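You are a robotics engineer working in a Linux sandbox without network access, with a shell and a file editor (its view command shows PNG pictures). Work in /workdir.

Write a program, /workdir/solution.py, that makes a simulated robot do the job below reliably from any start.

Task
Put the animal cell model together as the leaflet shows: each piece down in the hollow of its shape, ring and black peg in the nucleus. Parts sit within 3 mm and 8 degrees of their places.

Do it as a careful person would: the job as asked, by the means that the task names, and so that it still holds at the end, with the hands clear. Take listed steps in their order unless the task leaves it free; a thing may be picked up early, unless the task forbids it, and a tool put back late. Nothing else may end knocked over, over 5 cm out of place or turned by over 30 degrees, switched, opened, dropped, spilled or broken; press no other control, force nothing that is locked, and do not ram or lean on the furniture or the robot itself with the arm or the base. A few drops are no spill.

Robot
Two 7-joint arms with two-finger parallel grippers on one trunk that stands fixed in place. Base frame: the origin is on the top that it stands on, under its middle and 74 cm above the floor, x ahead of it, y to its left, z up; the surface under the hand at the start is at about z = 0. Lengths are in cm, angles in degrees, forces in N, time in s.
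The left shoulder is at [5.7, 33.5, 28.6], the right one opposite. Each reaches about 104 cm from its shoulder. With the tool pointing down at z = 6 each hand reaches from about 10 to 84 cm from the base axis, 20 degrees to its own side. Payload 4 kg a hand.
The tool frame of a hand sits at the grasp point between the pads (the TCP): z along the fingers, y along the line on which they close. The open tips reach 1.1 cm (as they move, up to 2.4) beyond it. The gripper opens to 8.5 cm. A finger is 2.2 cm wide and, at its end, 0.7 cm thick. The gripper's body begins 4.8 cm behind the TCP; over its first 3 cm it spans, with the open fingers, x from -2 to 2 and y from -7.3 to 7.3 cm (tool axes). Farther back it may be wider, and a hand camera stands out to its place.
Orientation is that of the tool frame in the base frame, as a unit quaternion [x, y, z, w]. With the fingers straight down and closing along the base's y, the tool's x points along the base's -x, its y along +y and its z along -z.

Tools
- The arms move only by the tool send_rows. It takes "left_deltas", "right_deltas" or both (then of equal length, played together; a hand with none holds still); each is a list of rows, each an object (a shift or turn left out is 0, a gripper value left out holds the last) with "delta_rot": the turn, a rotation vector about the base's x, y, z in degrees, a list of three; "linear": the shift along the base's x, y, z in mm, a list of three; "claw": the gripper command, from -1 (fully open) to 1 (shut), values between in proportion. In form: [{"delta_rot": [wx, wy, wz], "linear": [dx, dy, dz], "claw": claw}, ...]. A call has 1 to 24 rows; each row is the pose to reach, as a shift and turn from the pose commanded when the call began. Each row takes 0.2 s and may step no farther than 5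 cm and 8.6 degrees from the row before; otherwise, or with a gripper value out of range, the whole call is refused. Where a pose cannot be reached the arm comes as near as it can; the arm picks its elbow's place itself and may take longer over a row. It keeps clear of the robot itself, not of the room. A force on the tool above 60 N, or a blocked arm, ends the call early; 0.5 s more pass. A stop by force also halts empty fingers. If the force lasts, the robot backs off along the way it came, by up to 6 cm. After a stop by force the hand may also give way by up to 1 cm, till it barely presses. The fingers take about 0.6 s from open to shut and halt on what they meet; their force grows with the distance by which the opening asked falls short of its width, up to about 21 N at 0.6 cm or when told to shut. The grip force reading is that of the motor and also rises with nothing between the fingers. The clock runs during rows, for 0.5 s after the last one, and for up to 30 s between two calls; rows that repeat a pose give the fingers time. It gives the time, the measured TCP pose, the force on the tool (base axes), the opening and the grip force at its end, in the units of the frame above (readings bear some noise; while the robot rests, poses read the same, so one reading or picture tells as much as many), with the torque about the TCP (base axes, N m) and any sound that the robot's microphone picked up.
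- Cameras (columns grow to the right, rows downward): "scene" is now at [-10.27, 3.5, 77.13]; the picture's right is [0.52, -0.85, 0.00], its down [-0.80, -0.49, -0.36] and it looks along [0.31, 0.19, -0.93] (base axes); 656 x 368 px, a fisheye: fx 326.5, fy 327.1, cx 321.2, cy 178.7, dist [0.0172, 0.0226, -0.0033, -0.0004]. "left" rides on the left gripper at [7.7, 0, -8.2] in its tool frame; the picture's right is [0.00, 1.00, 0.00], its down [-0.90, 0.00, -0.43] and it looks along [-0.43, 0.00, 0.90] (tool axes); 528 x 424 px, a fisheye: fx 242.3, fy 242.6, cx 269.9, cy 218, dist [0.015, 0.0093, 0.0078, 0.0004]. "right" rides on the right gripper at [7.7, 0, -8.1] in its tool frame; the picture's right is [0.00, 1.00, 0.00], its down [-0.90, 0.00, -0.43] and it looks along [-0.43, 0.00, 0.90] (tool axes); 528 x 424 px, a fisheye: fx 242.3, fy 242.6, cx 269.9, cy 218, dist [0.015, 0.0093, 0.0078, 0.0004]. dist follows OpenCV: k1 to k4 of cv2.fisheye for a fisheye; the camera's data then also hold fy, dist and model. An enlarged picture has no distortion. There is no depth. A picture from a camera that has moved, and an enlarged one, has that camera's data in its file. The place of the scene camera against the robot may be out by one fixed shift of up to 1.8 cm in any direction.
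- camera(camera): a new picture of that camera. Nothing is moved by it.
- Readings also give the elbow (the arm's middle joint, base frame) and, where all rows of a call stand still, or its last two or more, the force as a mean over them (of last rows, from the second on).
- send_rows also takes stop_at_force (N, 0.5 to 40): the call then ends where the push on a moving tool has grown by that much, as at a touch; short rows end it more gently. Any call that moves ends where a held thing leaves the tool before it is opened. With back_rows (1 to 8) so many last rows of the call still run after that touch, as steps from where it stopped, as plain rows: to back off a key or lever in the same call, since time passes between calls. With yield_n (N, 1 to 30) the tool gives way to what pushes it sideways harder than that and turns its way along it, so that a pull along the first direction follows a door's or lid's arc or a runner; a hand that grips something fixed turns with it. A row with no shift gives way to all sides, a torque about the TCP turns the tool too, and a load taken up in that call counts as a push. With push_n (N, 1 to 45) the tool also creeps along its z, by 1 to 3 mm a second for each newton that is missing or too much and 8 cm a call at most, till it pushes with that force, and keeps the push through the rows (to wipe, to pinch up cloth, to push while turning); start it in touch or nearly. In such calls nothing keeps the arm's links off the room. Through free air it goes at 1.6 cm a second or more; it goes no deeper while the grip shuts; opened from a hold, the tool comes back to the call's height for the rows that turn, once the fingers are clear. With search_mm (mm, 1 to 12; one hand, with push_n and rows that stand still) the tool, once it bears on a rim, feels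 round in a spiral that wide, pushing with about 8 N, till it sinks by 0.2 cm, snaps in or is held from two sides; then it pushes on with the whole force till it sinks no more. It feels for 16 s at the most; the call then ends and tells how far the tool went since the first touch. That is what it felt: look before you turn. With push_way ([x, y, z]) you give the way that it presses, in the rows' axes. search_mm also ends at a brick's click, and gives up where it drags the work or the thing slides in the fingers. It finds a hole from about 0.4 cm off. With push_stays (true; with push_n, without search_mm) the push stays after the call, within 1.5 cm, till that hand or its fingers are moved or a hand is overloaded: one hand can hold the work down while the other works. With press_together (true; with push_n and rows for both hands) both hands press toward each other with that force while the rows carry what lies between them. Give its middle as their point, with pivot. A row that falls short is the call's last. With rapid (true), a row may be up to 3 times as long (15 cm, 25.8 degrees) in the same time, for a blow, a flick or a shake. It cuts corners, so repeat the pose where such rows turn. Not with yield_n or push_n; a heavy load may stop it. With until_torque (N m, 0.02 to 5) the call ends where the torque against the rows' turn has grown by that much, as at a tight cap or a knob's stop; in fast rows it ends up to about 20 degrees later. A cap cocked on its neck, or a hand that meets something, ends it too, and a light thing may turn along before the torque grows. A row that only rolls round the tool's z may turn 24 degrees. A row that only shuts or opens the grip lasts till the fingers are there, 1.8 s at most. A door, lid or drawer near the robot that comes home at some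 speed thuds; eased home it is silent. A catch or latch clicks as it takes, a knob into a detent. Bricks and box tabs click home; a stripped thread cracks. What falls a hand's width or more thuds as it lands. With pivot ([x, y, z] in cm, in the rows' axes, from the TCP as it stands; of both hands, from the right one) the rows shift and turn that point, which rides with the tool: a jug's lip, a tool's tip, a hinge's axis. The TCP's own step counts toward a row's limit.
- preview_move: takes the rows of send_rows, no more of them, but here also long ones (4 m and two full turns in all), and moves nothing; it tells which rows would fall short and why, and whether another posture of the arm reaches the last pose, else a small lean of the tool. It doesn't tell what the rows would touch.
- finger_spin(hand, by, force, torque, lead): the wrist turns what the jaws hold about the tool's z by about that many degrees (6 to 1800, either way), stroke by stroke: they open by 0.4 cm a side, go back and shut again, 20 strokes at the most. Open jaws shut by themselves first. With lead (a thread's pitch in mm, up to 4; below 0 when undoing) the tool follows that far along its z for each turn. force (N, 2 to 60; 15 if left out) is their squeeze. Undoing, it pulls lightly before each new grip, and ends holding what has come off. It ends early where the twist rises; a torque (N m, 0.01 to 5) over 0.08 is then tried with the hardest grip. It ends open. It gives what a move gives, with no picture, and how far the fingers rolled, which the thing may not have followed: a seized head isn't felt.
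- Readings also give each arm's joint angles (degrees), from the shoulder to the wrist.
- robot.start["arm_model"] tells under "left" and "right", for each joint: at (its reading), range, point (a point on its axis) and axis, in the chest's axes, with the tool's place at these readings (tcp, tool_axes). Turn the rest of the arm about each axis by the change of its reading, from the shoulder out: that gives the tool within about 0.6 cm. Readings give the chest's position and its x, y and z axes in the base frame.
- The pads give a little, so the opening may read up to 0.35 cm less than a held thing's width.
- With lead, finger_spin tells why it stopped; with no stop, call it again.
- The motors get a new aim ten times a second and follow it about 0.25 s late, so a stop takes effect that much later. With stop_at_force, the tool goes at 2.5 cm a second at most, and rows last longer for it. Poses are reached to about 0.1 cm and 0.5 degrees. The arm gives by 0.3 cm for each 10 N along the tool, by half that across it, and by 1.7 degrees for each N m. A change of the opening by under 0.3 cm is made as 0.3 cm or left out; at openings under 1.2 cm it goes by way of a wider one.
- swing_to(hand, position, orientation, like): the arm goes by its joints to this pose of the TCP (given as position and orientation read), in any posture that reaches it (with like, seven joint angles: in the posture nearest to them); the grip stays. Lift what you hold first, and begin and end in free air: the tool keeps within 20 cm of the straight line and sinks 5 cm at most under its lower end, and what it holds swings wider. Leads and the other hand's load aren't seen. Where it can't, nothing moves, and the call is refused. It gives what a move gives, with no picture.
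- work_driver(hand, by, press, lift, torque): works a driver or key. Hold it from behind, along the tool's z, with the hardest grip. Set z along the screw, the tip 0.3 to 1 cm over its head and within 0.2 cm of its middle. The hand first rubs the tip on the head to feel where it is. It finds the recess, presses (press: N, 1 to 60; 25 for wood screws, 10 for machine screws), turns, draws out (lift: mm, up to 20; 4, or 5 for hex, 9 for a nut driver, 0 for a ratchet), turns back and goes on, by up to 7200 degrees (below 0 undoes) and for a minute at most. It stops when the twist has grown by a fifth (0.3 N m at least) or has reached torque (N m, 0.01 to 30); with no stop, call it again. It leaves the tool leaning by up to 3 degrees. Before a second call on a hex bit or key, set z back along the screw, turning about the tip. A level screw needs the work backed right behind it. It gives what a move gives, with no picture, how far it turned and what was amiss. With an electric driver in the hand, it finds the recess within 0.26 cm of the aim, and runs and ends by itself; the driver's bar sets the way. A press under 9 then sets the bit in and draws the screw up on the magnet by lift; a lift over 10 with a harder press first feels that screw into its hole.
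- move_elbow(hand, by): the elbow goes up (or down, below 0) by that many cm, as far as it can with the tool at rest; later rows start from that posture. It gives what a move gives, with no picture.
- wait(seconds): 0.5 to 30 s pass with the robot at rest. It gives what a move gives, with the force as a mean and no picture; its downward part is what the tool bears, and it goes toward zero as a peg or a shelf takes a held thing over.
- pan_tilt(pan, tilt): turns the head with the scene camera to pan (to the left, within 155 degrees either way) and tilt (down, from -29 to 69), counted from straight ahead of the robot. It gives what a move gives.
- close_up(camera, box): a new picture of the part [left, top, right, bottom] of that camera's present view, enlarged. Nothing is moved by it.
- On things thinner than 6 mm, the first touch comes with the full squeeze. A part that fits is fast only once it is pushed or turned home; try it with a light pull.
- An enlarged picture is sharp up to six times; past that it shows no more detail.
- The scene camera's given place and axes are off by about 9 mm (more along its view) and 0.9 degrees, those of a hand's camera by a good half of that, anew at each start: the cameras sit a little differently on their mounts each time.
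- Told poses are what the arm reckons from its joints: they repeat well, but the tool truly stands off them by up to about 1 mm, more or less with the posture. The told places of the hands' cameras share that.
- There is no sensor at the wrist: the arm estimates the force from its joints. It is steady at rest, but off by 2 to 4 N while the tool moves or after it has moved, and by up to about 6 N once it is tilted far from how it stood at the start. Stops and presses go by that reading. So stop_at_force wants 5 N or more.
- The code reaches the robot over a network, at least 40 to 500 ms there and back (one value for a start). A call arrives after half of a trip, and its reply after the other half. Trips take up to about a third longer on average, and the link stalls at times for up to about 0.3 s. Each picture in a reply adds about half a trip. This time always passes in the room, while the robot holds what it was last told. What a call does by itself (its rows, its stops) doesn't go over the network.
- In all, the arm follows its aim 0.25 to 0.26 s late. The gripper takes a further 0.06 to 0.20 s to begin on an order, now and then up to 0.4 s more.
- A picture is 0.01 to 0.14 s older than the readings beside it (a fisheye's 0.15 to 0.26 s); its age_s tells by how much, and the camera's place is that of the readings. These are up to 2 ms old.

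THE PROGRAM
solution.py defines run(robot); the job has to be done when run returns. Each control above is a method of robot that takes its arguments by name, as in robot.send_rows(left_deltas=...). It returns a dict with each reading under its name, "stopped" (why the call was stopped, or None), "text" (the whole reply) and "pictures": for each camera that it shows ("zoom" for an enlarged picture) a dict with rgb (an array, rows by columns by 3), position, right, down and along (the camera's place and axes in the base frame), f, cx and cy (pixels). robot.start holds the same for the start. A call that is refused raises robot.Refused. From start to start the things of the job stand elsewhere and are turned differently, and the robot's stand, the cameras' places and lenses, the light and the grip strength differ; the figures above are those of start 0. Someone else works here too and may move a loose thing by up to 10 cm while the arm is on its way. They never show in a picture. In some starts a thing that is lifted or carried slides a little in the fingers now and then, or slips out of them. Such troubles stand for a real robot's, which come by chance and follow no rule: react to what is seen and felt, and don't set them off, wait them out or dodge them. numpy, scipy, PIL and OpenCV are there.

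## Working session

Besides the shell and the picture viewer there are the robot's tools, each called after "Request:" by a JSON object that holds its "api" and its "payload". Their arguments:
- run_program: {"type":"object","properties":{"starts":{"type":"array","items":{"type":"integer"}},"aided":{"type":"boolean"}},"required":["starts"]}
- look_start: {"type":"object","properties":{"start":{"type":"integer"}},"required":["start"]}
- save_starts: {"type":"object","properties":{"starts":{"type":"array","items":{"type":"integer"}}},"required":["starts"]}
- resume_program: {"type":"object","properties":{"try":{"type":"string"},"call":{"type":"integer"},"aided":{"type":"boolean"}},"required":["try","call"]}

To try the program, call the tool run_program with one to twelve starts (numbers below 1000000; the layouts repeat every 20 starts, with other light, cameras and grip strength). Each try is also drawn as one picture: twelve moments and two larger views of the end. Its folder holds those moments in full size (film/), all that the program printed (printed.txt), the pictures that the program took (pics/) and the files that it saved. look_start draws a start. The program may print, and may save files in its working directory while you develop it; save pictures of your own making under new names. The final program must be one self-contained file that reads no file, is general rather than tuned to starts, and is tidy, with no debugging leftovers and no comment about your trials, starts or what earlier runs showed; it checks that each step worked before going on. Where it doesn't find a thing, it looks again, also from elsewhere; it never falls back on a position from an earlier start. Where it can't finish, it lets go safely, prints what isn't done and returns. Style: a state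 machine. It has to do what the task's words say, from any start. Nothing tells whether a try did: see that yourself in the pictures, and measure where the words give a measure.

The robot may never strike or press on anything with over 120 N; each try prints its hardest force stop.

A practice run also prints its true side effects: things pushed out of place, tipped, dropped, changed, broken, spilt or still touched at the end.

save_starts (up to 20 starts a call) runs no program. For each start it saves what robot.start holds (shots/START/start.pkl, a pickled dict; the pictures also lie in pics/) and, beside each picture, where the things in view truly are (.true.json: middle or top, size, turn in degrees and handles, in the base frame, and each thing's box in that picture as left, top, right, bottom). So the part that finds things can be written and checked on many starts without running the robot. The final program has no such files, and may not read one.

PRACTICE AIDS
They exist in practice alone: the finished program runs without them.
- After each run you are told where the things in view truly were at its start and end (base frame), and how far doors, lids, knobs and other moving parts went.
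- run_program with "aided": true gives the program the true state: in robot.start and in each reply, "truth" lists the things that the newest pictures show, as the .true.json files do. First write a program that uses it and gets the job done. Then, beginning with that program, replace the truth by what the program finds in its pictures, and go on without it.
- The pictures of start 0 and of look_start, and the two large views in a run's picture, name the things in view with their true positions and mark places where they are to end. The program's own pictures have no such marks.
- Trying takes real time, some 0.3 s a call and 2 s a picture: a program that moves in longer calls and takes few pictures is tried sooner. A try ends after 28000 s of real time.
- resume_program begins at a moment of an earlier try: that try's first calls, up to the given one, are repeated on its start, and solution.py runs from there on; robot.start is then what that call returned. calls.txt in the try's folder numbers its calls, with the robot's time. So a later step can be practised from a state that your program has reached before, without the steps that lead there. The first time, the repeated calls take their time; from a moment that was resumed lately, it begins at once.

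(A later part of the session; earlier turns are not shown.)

```bash
cd /workdir && ls && wc -l src/* && cat src/a_geom.py src/b_model.py
```

```text
ba.py
cal0.pkl
cal0.py
collect.py
data.py
dev.py
ed.py
fit0.py
geo1.pkl
geo1.py
geo2.py
geo3.py
kin0.py
lg.py
m.py
mk.py
mont.py
pics
rec.py
runs
shots
solution.py
src
start0
t_body.py
t_cal.py
t_col.py
t_col2.py
t_dbg.py
t_fit.py
t_g.py
t_grip.py
t_leaf.py
t_ov.py
t_plan.py
t_res.py
t_slots.py
t_sv.py
tab.py
tab.txt
trace.py
v
xlib.py
   228 src/a_geom.py
   195 src/b_model.py
   350 src/c_view.py
   224 src/d_pieces.py
   233 src/f_scene.py
   321 src/g_arm.py
   239 src/h_plan.py
   468 src/i_job.py
  2258 total
"""Assemble the animal cell model in the order of its leaflet.

Lengths are in cm. A pose is a 4 x 4 matrix in the base frame unless its name says otherwise.
"""
from collections import Counter
from dataclasses import dataclass, field
from enum import Enum, auto
from functools import cached_property, lru_cache, partial

import cv2
import numpy as np
from scipy import ndimage
from scipy.interpolate import CubicSpline
from scipy.optimize import least_squares
from scipy.spatial.transform import Rotation

# ---------------------------------------------------------------------------------------------
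# Rigid motions
# ---------------------------------------------------------------------------------------------

X_AXIS, Y_AXIS, Z_AXIS = np.eye(3)


def unit(v):
    v = np.asarray(v, float)
    return v / np.maximum(np.linalg.norm(v, axis=-1, keepdims=True), 1e-12)


def turn(axis, degrees):
    return cv2.Rodrigues(unit(axis) * np.radians(degrees))[0]


def rotation_vector(matrix):
    return cv2.Rodrigues(np.ascontiguousarray(matrix))[0].ravel()


def angle_between(a, b):
    return float(np.degrees(np.arccos(np.clip(unit(a) @ unit(b), -1, 1))))


def shortest_turn(a, b):
    """The rotation that takes direction a to direction b."""
    axis = np.cross(a, b)
    if np.linalg.norm(axis) < 1e-9:
        axis = np.cross(a, X_AXIS if abs(a[0]) < 0.9 else Y_AXIS)
    return turn(axis, angle_between(a, b))


def make_pose(rotation=np.eye(3), position=(0, 0, 0)):
    pose = np.eye(4)
    pose[:3, :3], pose[:3, 3] = rotation, position
    return pose


def flat_pose(x, y, z, yaw):
    return make_pose(turn(Z_AXIS, yaw), (x, y, z))


def inverse(pose):
    return make_pose(pose[:3, :3].T, -pose[:3, :3].T @ pose[:3, 3])


def apply(pose, points):
    return np.asarray(points) @ pose[:3, :3].T + pose[:3, 3]


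def shifted(pose, shift):
    return make_pose(pose[:3, :3], pose[:3, 3] + shift)


def nudged(pose, step):
    """The pose shifted by step[:3] and turned about its own origin by step[3:] (radians)."""
    return make_pose(cv2.Rodrigues(np.array(step[3:], float))[0] @ pose[:3, :3], pose[:3, 3] + step[:3])


def difference(pose, origin):
    """The step with which nudged() takes origin to pose."""
    return np.r_[pose[:3, 3] - origin[:3, 3], rotation_vector(pose[:3, :3] @ origin[:3, :3].T)]


def yaw_of(pose):
    return float(np.degrees(np.arctan2(pose[1, 0], pose[0, 0])))


def lean_of(pose):
    return angle_between(pose[:3, 2], Z_AXIS)


def wrapped(degrees):
    return (degrees + 180) % 360 - 180


def at_height(points, z):
    return np.c_[points, np.broadcast_to(z, len(points))]


# ---------------------------------------------------------------------------------------------
# Outlines and solids
# ---------------------------------------------------------------------------------------------

def oval(a, b, count=48):
    t = np.linspace(0, 2 * np.pi, count, endpoint=False)
    return np.c_[a * np.cos(t), b * np.sin(t)]


def bent_bar(radius, half_angle, half_width):
    """A bar with round ends along an arc through the origin, about the centre (0, -radius)."""
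    half = np.radians(half_angle)
    arc = np.linspace(-half, half, int(radius * half * 5) + 2)
    cap = np.linspace(0, np.pi, 14)[1:-1]
    way = lambda t: np.c_[np.sin(t), np.cos(t)]
    parts = [(radius + half_width) * way(arc),
             radius * way(arc[-1:]) + half_width * way(half + cap),
             (radius - half_width) * way(arc[::-1]),
             radius * way(arc[:1]) + half_width * way(np.pi - half + cap)]
    return np.vstack(parts)[::-1] - (0, radius)


def mirrored(half):
    """Completes an anticlockwise outline from its half at positive x."""
    half = np.array(half, float)
    return np.vstack([half, (half[half[:, 0] > 0] * (-1, 1))[::-1]])


class Outline:
    """An anticlockwise polygon, cut into short sides, with a table of signed distances."""
    CELL = 0.025
    BORDER = 1.0

    def __init__(self, corners, side=0.25):
        corners = np.array(corners, float)
        self.points = np.vstack([
            np.linspace(a, b, int(np.ceil(np.linalg.norm(b - a) / side)), endpoint=False)
            for a, b in zip(corners, np.roll(corners, -1, 0))])
        following = np.roll(self.points, -1, 0)
        self.middles = (self.points + following) / 2
        self.tangents = unit(following - self.points)
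        self.normals = self.tangents[:, ::-1] * (1, -1)
        self.origin = corners.min(0) - self.BORDER
        size = ((corners.max(0) + self.BORDER - self.origin) / self.CELL).astype(int) + 1
        inside = np.zeros(size[::-1], np.uint8)
        cv2.fillPoly(inside, [np.round((corners - self.origin) / self.CELL * 16).astype(np.int32)], 1, shift=4)
        inward = cv2.distanceTransform(inside, cv2.DIST_L2, cv2.DIST_MASK_PRECISE)
        outward = cv2.distanceTransform(1 - inside, cv2.DIST_L2, cv2.DIST_MASK_PRECISE)
        self.table = np.where(inside > 0, 1 - inward, outward) * self.CELL

    def distance(self, points):
        cells = (points[..., :2] - self.origin) / self.CELL
        nearest = np.clip(cells, 0, np.array(self.table.shape[::-1]) - 1)
        index = (nearest + 0.5).astype(int)
        beyond = np.linalg.norm(cells - nearest, axis=-1) * self.CELL
        return self.table[index[..., 1], index[..., 0]] + 0.7 * beyond


class Prism:
    """A piece's solid: an outline drawn up along z and chamfered, with the origin at half height.

    A bore is given by the radius of its lip and by its depth.
    """
    FOOT_CHAMFER = 0.12

    def __init__(self, corners, height, chamfer, bore=None):
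        self.outline = outline = Outline(corners)
        self.height, self.chamfer, self.bore = height, chamfer, bore
        half, foot = height / 2, self.FOOT_CHAMFER
        self.radius = float(np.hypot(np.linalg.norm(outline.points, axis=1).max(), half))
        levels = [(foot, -half), (0, foot - half), (0, half - chamfer), (chamfer, half)]
        wall, up = at_height(outline.normals, 0), np.tile(Z_AXIS, (len(outline.normals), 1))
        faces = [-up, unit(wall - up), wall, unit(wall + up), up]
        edges, hull = [], []
        for k, (inset, z) in enumerate(levels):
            ring = outline.middles - inset * outline.normals
            keep = outline.distance(ring) < 0.03 - inset
            hull.append(at_height(ring if inset else outline.points, z)[keep])
            edges.append([part[keep] for part in (at_height(ring, z), at_height(outline.tangents, 0),
                                                  faces[k], faces[k + 1])])
        for z in np.arange(0.3 - half, half - chamfer - 0.05, 0.25):
            edges.append([at_height(outline.points, z), up, np.roll(wall, 1, 0), wall])
        if bore:
            way = oval(1, 1, 28)
            out, along = at_height(way, 0), at_height(way[:, ::-1] * (-1, 1), 0)
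            ends = (1, -1) if bore[1] >= height else (1,)
            for end in ends:
                face = np.tile(end * Z_AXIS, (len(way), 1))
                edges.append([at_height(way * bore[0], end * half), along, face, unit(face - out)])
        self.hull = np.vstack(hull)
        self.points, self.tangents, self.face_a, self.face_b = (np.vstack(part) for part in zip(*edges))
        self.sharp = (self.face_a * self.face_b).sum(1) < 0.8
        self.surface = np.vstack([self.hull[::2], at_height(outline.points[::2], 0)])

    def distance(self, points):
        """Roughly the signed distance of points, given in the piece's frame, from its surface."""
        side, z, half = self.outline.distance(points), points[..., 2], self.height / 2
        end = np.abs(z) - half
        bevel = (side + end + np.where(z > 0, self.chamfer, self.FOOT_CHAMFER)) * 0.707
        result = np.maximum(np.maximum(side, end), bevel)
        if self.bore:
            radial = self.bore[0] - 0.08 - np.linalg.norm(points[..., :2], axis=-1)
            floor = z - (half - self.bore[1]) if self.bore[1] < self.height else np.inf
            result = np.maximum(result, np.minimum(radial, floor))
        return result

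    def edges_from(self, eye, creases=True):
        """The edges that an eye (in the piece's frame) sees: indices, and which are silhouette."""
        sight = unit(eye - self.points)
        a, b = (sight * self.face_a).sum(1), (sight * self.face_b).sum(1)
        contour = a * b < 0
        crease = creases & self.sharp & (a > 0.15) & (b > 0.15)
        index = np.flatnonzero(contour | crease)
        steps = np.arange(0.25, 2 * self.radius, 0.35)[:, None]
        rays = sight[index, None] * steps
        seen = self.distance(self.points[index, None] + rays).min(1) > -0.04
        free = self.distance(self.points[index, None] - rays).min(1) > -0.04
        silhouette = contour[index] & free
        keep = seen & (silhouette | creases)
        return index[keep], silhouette[keep]

    @cached_property
    def rests(self):
        """The directions, in the piece's frame, that point up when it lies still on one of its sides."""
        ups = oval(1, 1, 180)
        middle = np.argwhere(self.outline.table < 0).mean(0)[::-1] * Outline.CELL + self.outline.origin
        height = ((middle - self.outline.points) @ ups.T).max(0)
        lowest = height <= ndimage.minimum_filter1d(height, 15, mode="wrap") + 0.004
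        return at_height(ups[lowest], 0)

    def lowest(self, pose):
        return float(apply(pose, self.hull)[:, 2].min())


# ---------------------------------------------------------------------------------------------
# The kit: its pieces, and the body with their hollows
# ---------------------------------------------------------------------------------------------

@dataclass(eq=False)
class Kind:
    """One sort of piece.

    tint: the range of its hue in degrees, and its least saturation at the ends and in the middle of that
    range; none for the white piece.
    symmetry: in how many turns about its axis it fits its hollow (0: in any).
    grips: where to pinch it, as (x, y, direction of closing in degrees); none for round pieces.
    hollows: (x, y, turn in degrees) in the body's frame. host: the kind whose bore takes it instead.
    """
    name: str
    solid: Prism
    tint: tuple
    symmetry: int
    hollows: tuple = ()
    grips: tuple = ()
    host: "Kind" = None
    marked: bool = False
    reversible: bool = False

    @property
    def count(self):
        return len(self.hollows) or 1


SMOOTH_OUTLINE = [
    (2.35, -1.38), (2.32, -1.1), (2.21, -0.9), (1.72, -0.27), (1.65, -0.06), (1.7, 0.14), (2.23, 0.93),
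    (2.33, 1.18), (2.34, 1.42), (2.22, 1.73), (2.0, 1.93), (1.71, 2.02), (1.46, 2.0), (1.26, 1.9),
    (1.08, 1.73), (0.7, 1.19), (0.46, 1.0), (0.2, 0.93), (-0.5, 1.1), (-1.65, 1.09), (-1.98, 1.0),
    (-2.24, 0.78), (-2.35, 0.4), (-2.26, 0.04), (-2.03, -0.2), (-1.7, -0.31), (-0.59, -0.32),
    (0.01, -0.53), (0.22, -0.69), (1.12, -1.77), (1.38, -1.96), (1.71, -2.02), (2.0, -1.94), (2.24, -1.7)]
GOLGI_OUTLINE = mirrored([
    (0, -1.47), (0.4, -1.5), (0.97, -1.62), (1.2, -1.57), (1.35, -1.46), (1.55, -1.13), (1.82, -0.89),
    (2.02, -0.58), (2.3, -0.34), (2.52, -0.01), (2.79, 0.24), (2.89, 0.5), (2.83, 0.76), (2.68, 0.92),
    (2.07, 1.24), (1.55, 1.41), (0.92, 1.55), (0.35, 1.62)])
CENTROSOME_OUTLINE = [(-1.3, -1.3), (1.3, -1.3), (1.5, -1.1), (1.5, 1.1), (1.3, 1.3), (0.4, 1.3), (0.2, 1.1),
                      (0.2, 0), (-1.3, 0), (-1.5, -0.2), (-1.5, -1.1)]

NUCLEUS = Kind("nucleus", Prism(oval(2.8, 2.8, 64), 2.4, 0.15, bore=(2.19, 1.0)), (252, 300, 0.3, 0.3), 0,
               hollows=((-1.78, 0.57, 0),))
RING = Kind("chromatin ring", Prism(oval(2, 2), 1.9, 0.12, bore=(0.99, 1.9)), (250, 345, 0.075, 0.075), 0,
            host=NUCLEUS, reversible=True)
PEG = Kind("black peg", Prism(oval(0.8, 0.8, 32), 3.2, 0.12), (250, 345, 0.08, 0.08), 0, host=RING, reversible=True)
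ROUGH = Kind("rough reticulum", Prism(bent_bar(5.6, 54.9, 1.1), 2.6, 0.2), (200, 238, 0.3, 0.3), 1,
             hollows=((-4.63, 5.38, 30.6),), grips=((0, 0, 90), (1.45, -0.19, 75), (-1.45, -0.19, 105)), marked=True)
SMOOTH = Kind("smooth reticulum", Prism(SMOOTH_OUTLINE, 2.6, 0.2), (152, 195, 0.3, 0.24), 1,
              hollows=((5.11, 5.32, 0.3),), grips=((-1.6, 0.39, 90), (1.64, 0, 90), (0, 0.2, 171)), marked=True)
GOLGI = Kind("golgi body", Prism(GOLGI_OUTLINE, 2.6, 0.2), (39, 68, 0.5, 0.36), 1,
             hollows=((5.47, -0.94, -99.4),), grips=((0, 0, 90), (0, 0.5, 0)), marked=True)
CENTROSOME = Kind("centrosome", Prism(CENTROSOME_OUTLINE, 2.6, 0.2), (-8, 11, 0.6, 0.36), 1,
                  hollows=((-3.92, -5.82, 15.6),), grips=((0, -0.65, 0), (0.85, 0, 90), (0, 0, 43)), marked=True)
MITOCHONDRION = Kind("mitochondrion", Prism(bent_bar(3.6, 21.3, 0.95), 2.6, 0.2), (12, 30, 0.62, 0.35), 1,
                     hollows=((10.71, 1.74, -64.4), (1.53, -7.7, 185.6), (-11.86, -1.57, 100.7)),
                     grips=((0, 0, 90), (0, -0.25, 0)), marked=True)
LYSOSOME = Kind("lysosome", Prism(oval(1.05, 1.05, 32), 2.6, 0.4), (98, 142, 0.31, 0.31), 0,
                hollows=((10.69, -3.5, 0), (-9.94, 5.08, 0)))
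VACUOLE = Kind("vacuole", Prism(oval(1.875, 1.25), 2.6, 0.2), (), 2,
               hollows=((-8.72, -5.82, -34.2),), grips=((0, 0, 90), (0, 0, 0)))
PEROXISOME = Kind("peroxisome", Prism(oval(1.25, 1.25, 6), 2.6, 0.2), (315, 352, 0.3, 0.3), 6,
                  hollows=((6.91, -6.24, 10.6),), grips=((0, 0, 30), (0, 0, 90), (0, 0, 150)), marked=True)
LEAFLET_ORDER = (NUCLEUS, RING, PEG, ROUGH, SMOOTH, GOLGI, CENTROSOME, MITOCHONDRION, LYSOSOME,
                 VACUOLE, PEROXISOME)

BOARD_TOP = 0.6


class Body:
    """The oval cell body. Its frame has its origin on the table under its middle."""
    TOP, FLOOR = 3.3, 2.4
    LIP, PLAY, RIM = 0.19, 0.11, 0.48
    radius = 16.0
    RADII = [14.45, 13.84, 12.83, 11.95, 11.33, 10.9, 10.58, 10.36, 10.23, 10.2, 10.3, 10.56, 11.0, 11.63,
             12.44, 13.31, 13.99, 14.32, 14.49, 14.7, 14.66, 14.08, 13.13, 12.15, 11.35, 10.79, 10.47, 10.34,
             10.38, 10.56, 10.86, 11.28, 11.83, 12.55, 13.42, 14.23]

    def __init__(self):
        radius = CubicSpline(np.linspace(0, 2 * np.pi, 37), self.RADII + self.RADII[:1], bc_type="periodic")
        t = np.linspace(0, 2 * np.pi, 160, endpoint=False)
        self.plate = Outline(radius(t)[:, None] * oval(1, 1, len(t)), side=1.0)
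        points, outward = [self.plate.middles], [self.plate.normals]
        cell = self.plate.CELL
        grid = np.dstack(np.meshgrid(*(np.arange(n) for n in self.plate.table.shape[::-1])))
        self.hollow_table = np.full(self.plate.table.shape, 1.0, np.float32)
        for kind in LEAFLET_ORDER:
            outline = kind.solid.outline
            for x, y, yaw in kind.hollows:
                rotation = turn(Z_AXIS, yaw)[:2, :2]
                lip = outline.middles + self.LIP * outline.normals
                keep = np.flatnonzero(outline.distance(lip) > self.LIP - 0.03)[::2]
                points.append(lip[keep] @ rotation.T + (x, y))
                outward.append(-outline.normals[keep] @ rotation.T)
                low, high = ((f(points[-1], 0) - self.plate.origin) / cell for f in (np.min, np.max))
                part = np.s_[max(int(low[1]) - 25, 0):int(high[1]) + 25, max(int(low[0]) - 25, 0):int(high[0]) + 25]
                local = (grid[part] * cell + self.plate.origin - (x, y)) @ rotation
                self.hollow_table[part] = np.minimum(self.hollow_table[part], outline.distance(local))
        self.edge_points = at_height(np.vstack(points), self.TOP)
        self.edge_outward = at_height(np.vstack(outward), 0)
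        self.on_lip = np.arange(len(self.edge_points)) >= len(self.plate.middles)

    def from_hollows(self, points):
        """The signed distance from the outlines of the pieces in their places, up to about 0.5 cm."""
        cells = ((points[..., :2] - self.plate.origin) / self.plate.CELL + 0.5).astype(int)
        cells = np.clip(cells, 0, np.array(self.hollow_table.shape[::-1]) - 1)
        return self.hollow_table[cells[..., 1], cells[..., 0]]

    def distance(self, points):
        z = points[..., 2]
        block = np.maximum(self.plate.distance(points) - self.RIM, z - self.TOP)
        return np.maximum(block, np.minimum(self.PLAY - self.from_hollows(points), z - self.FLOOR))


BODY = Body()


class Leaflet:
    """The leaflet on its stand. Its frame: origin at the middle of its front edge, x toward its back."""
    WIDTH, HEIGHT, RUN = 42.0, 26.5, 14.6

    @classmethod
    def on_face(cls, across, up):
        """Points on its face, so far to the left of its middle and up from its front edge."""
        return np.outer(across, Y_AXIS) + np.outer(up, unit((cls.RUN, 0, cls.HEIGHT)))

    @classmethod
    def distance(cls, points):
        x, y, z = np.moveaxis(points, -1, 0)
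        front = (cls.RUN * z - cls.HEIGHT * x) / np.hypot(cls.RUN, cls.HEIGHT)
        return np.maximum.reduce([front, np.abs(y) - cls.WIDTH / 2, z - cls.HEIGHT, x - 20, -x])


def box_points(low, high, spacing):
    """Points on the surface of a box."""
    axes = [np.linspace(a, b, int(np.ceil((b - a) / spacing)) + 1) for a, b in zip(low, high)]
    points = np.stack(np.meshgrid(*axes), -1).reshape(-1, 3)
    return points[(np.isclose(points, low) | np.isclose(points, high)).any(1)]


class Gripper:
    """The hand as boxes in its tool frame, for an opening in cm."""
    FULL = 8.5
    PAD_HALF_WIDTH, PAD_LENGTH = 1.1, 3.75

    @staticmethod
    def reach(opening):
        """How far the finger tips stand beyond the tool's origin."""
        return float(np.sqrt(5.75 ** 2 - (opening / 2 - 0.56) ** 2) - 3.32)

    @classmethod
    def finger_boxes(cls, opening):
        tip, y = cls.reach(opening), opening / 2
        boxes = np.array([
            [(-1.1, y, tip - 3.75), (1.1, y + 0.75, tip)],
            [(-0.7, y, tip - 3.75), (0.7, y + 1.1, tip - 0.62)],
            [(-0.7, y, tip - 3.75), (0.7, y + 1.3, tip - 0.95)],
            [(-1.4, y, tip - 5.8), (1.4, y + 2.0, tip - 3.3)],
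            [(-1.4, y, tip - 5.8), (1.4, y + 3.1, tip - 4.2)],
            [(-2.0, 0.5, -9.5), (2.0, max(6.8, y + 3.1), tip - 5.2)]])
        other = np.sort(boxes * (1, -1, 1), axis=1)
        return np.vstack([boxes, other])

    PALM_BOXES = np.array([
        [(-3.8, -4.3, -14.0), (3.8, 4.3, -6.2)],
        [(-4.7, -4.7, -32.0), (4.7, 4.7, -14.0)],
        [(-6.0, -3.8, -15.0), (-3.0, 3.8, -8.4)],
        [(3.0, -2.4, -14.5), (10.2, 2.4, -8.2)],
        [(3.0, -4.8, -26.0), (8.5, 4.8, -17.0)]])

    HULL = np.vstack([box_points(*box, 4.0) for box in PALM_BOXES]
                     + [box_points((-2, -7.3, -8), (2, 7.3, -1.5), 3.0), box_points((-1.1, -5, -1.5), (1.1, 5, 1.2), 2.5),
                        box_points((-1.1, -2.5, 1.2), (1.1, 2.5, 2.4), 2.5)])

    @classmethod
    @lru_cache(maxsize=None)
    def points(cls, opening):
        """Points on the hand's surface, and how much room each wants beyond that of the pads."""
        spacing = [0.45, 0.8, 0.8, 1.2, 1.2, 2.0] * 2 + [2.0, 3.0, 2.0, 2.0, 3.0]
        room = [0, 0, 0, 0.1, 0.1, 0.3] * 2 + [0.5] * 5
        boxes = np.vstack([cls.finger_boxes(opening), cls.PALM_BOXES])
        parts = [box_points(*box, step) for box, step in zip(boxes, spacing)]
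        return np.vstack(parts), np.repeat(room, [len(part) for part in parts])

    @classmethod
    def hides(cls, eye, points, opening, margin=0.1):
        """Whether the hand stands between an eye and these points, all in the tool frame."""
        boxes = np.vstack([cls.finger_boxes(opening), cls.PALM_BOXES[:1]])
        ray = (points - eye)[:, None, :] + 1e-9
        a, b = (boxes[:, 0] - margin - eye) / ray, (boxes[:, 1] + margin - eye) / ray
        enter, leave = np.minimum(a, b).max(2), np.maximum(a, b).min(2)
        return ((enter < leave) & (enter < 1) & (leave > 0)).any(1)
```

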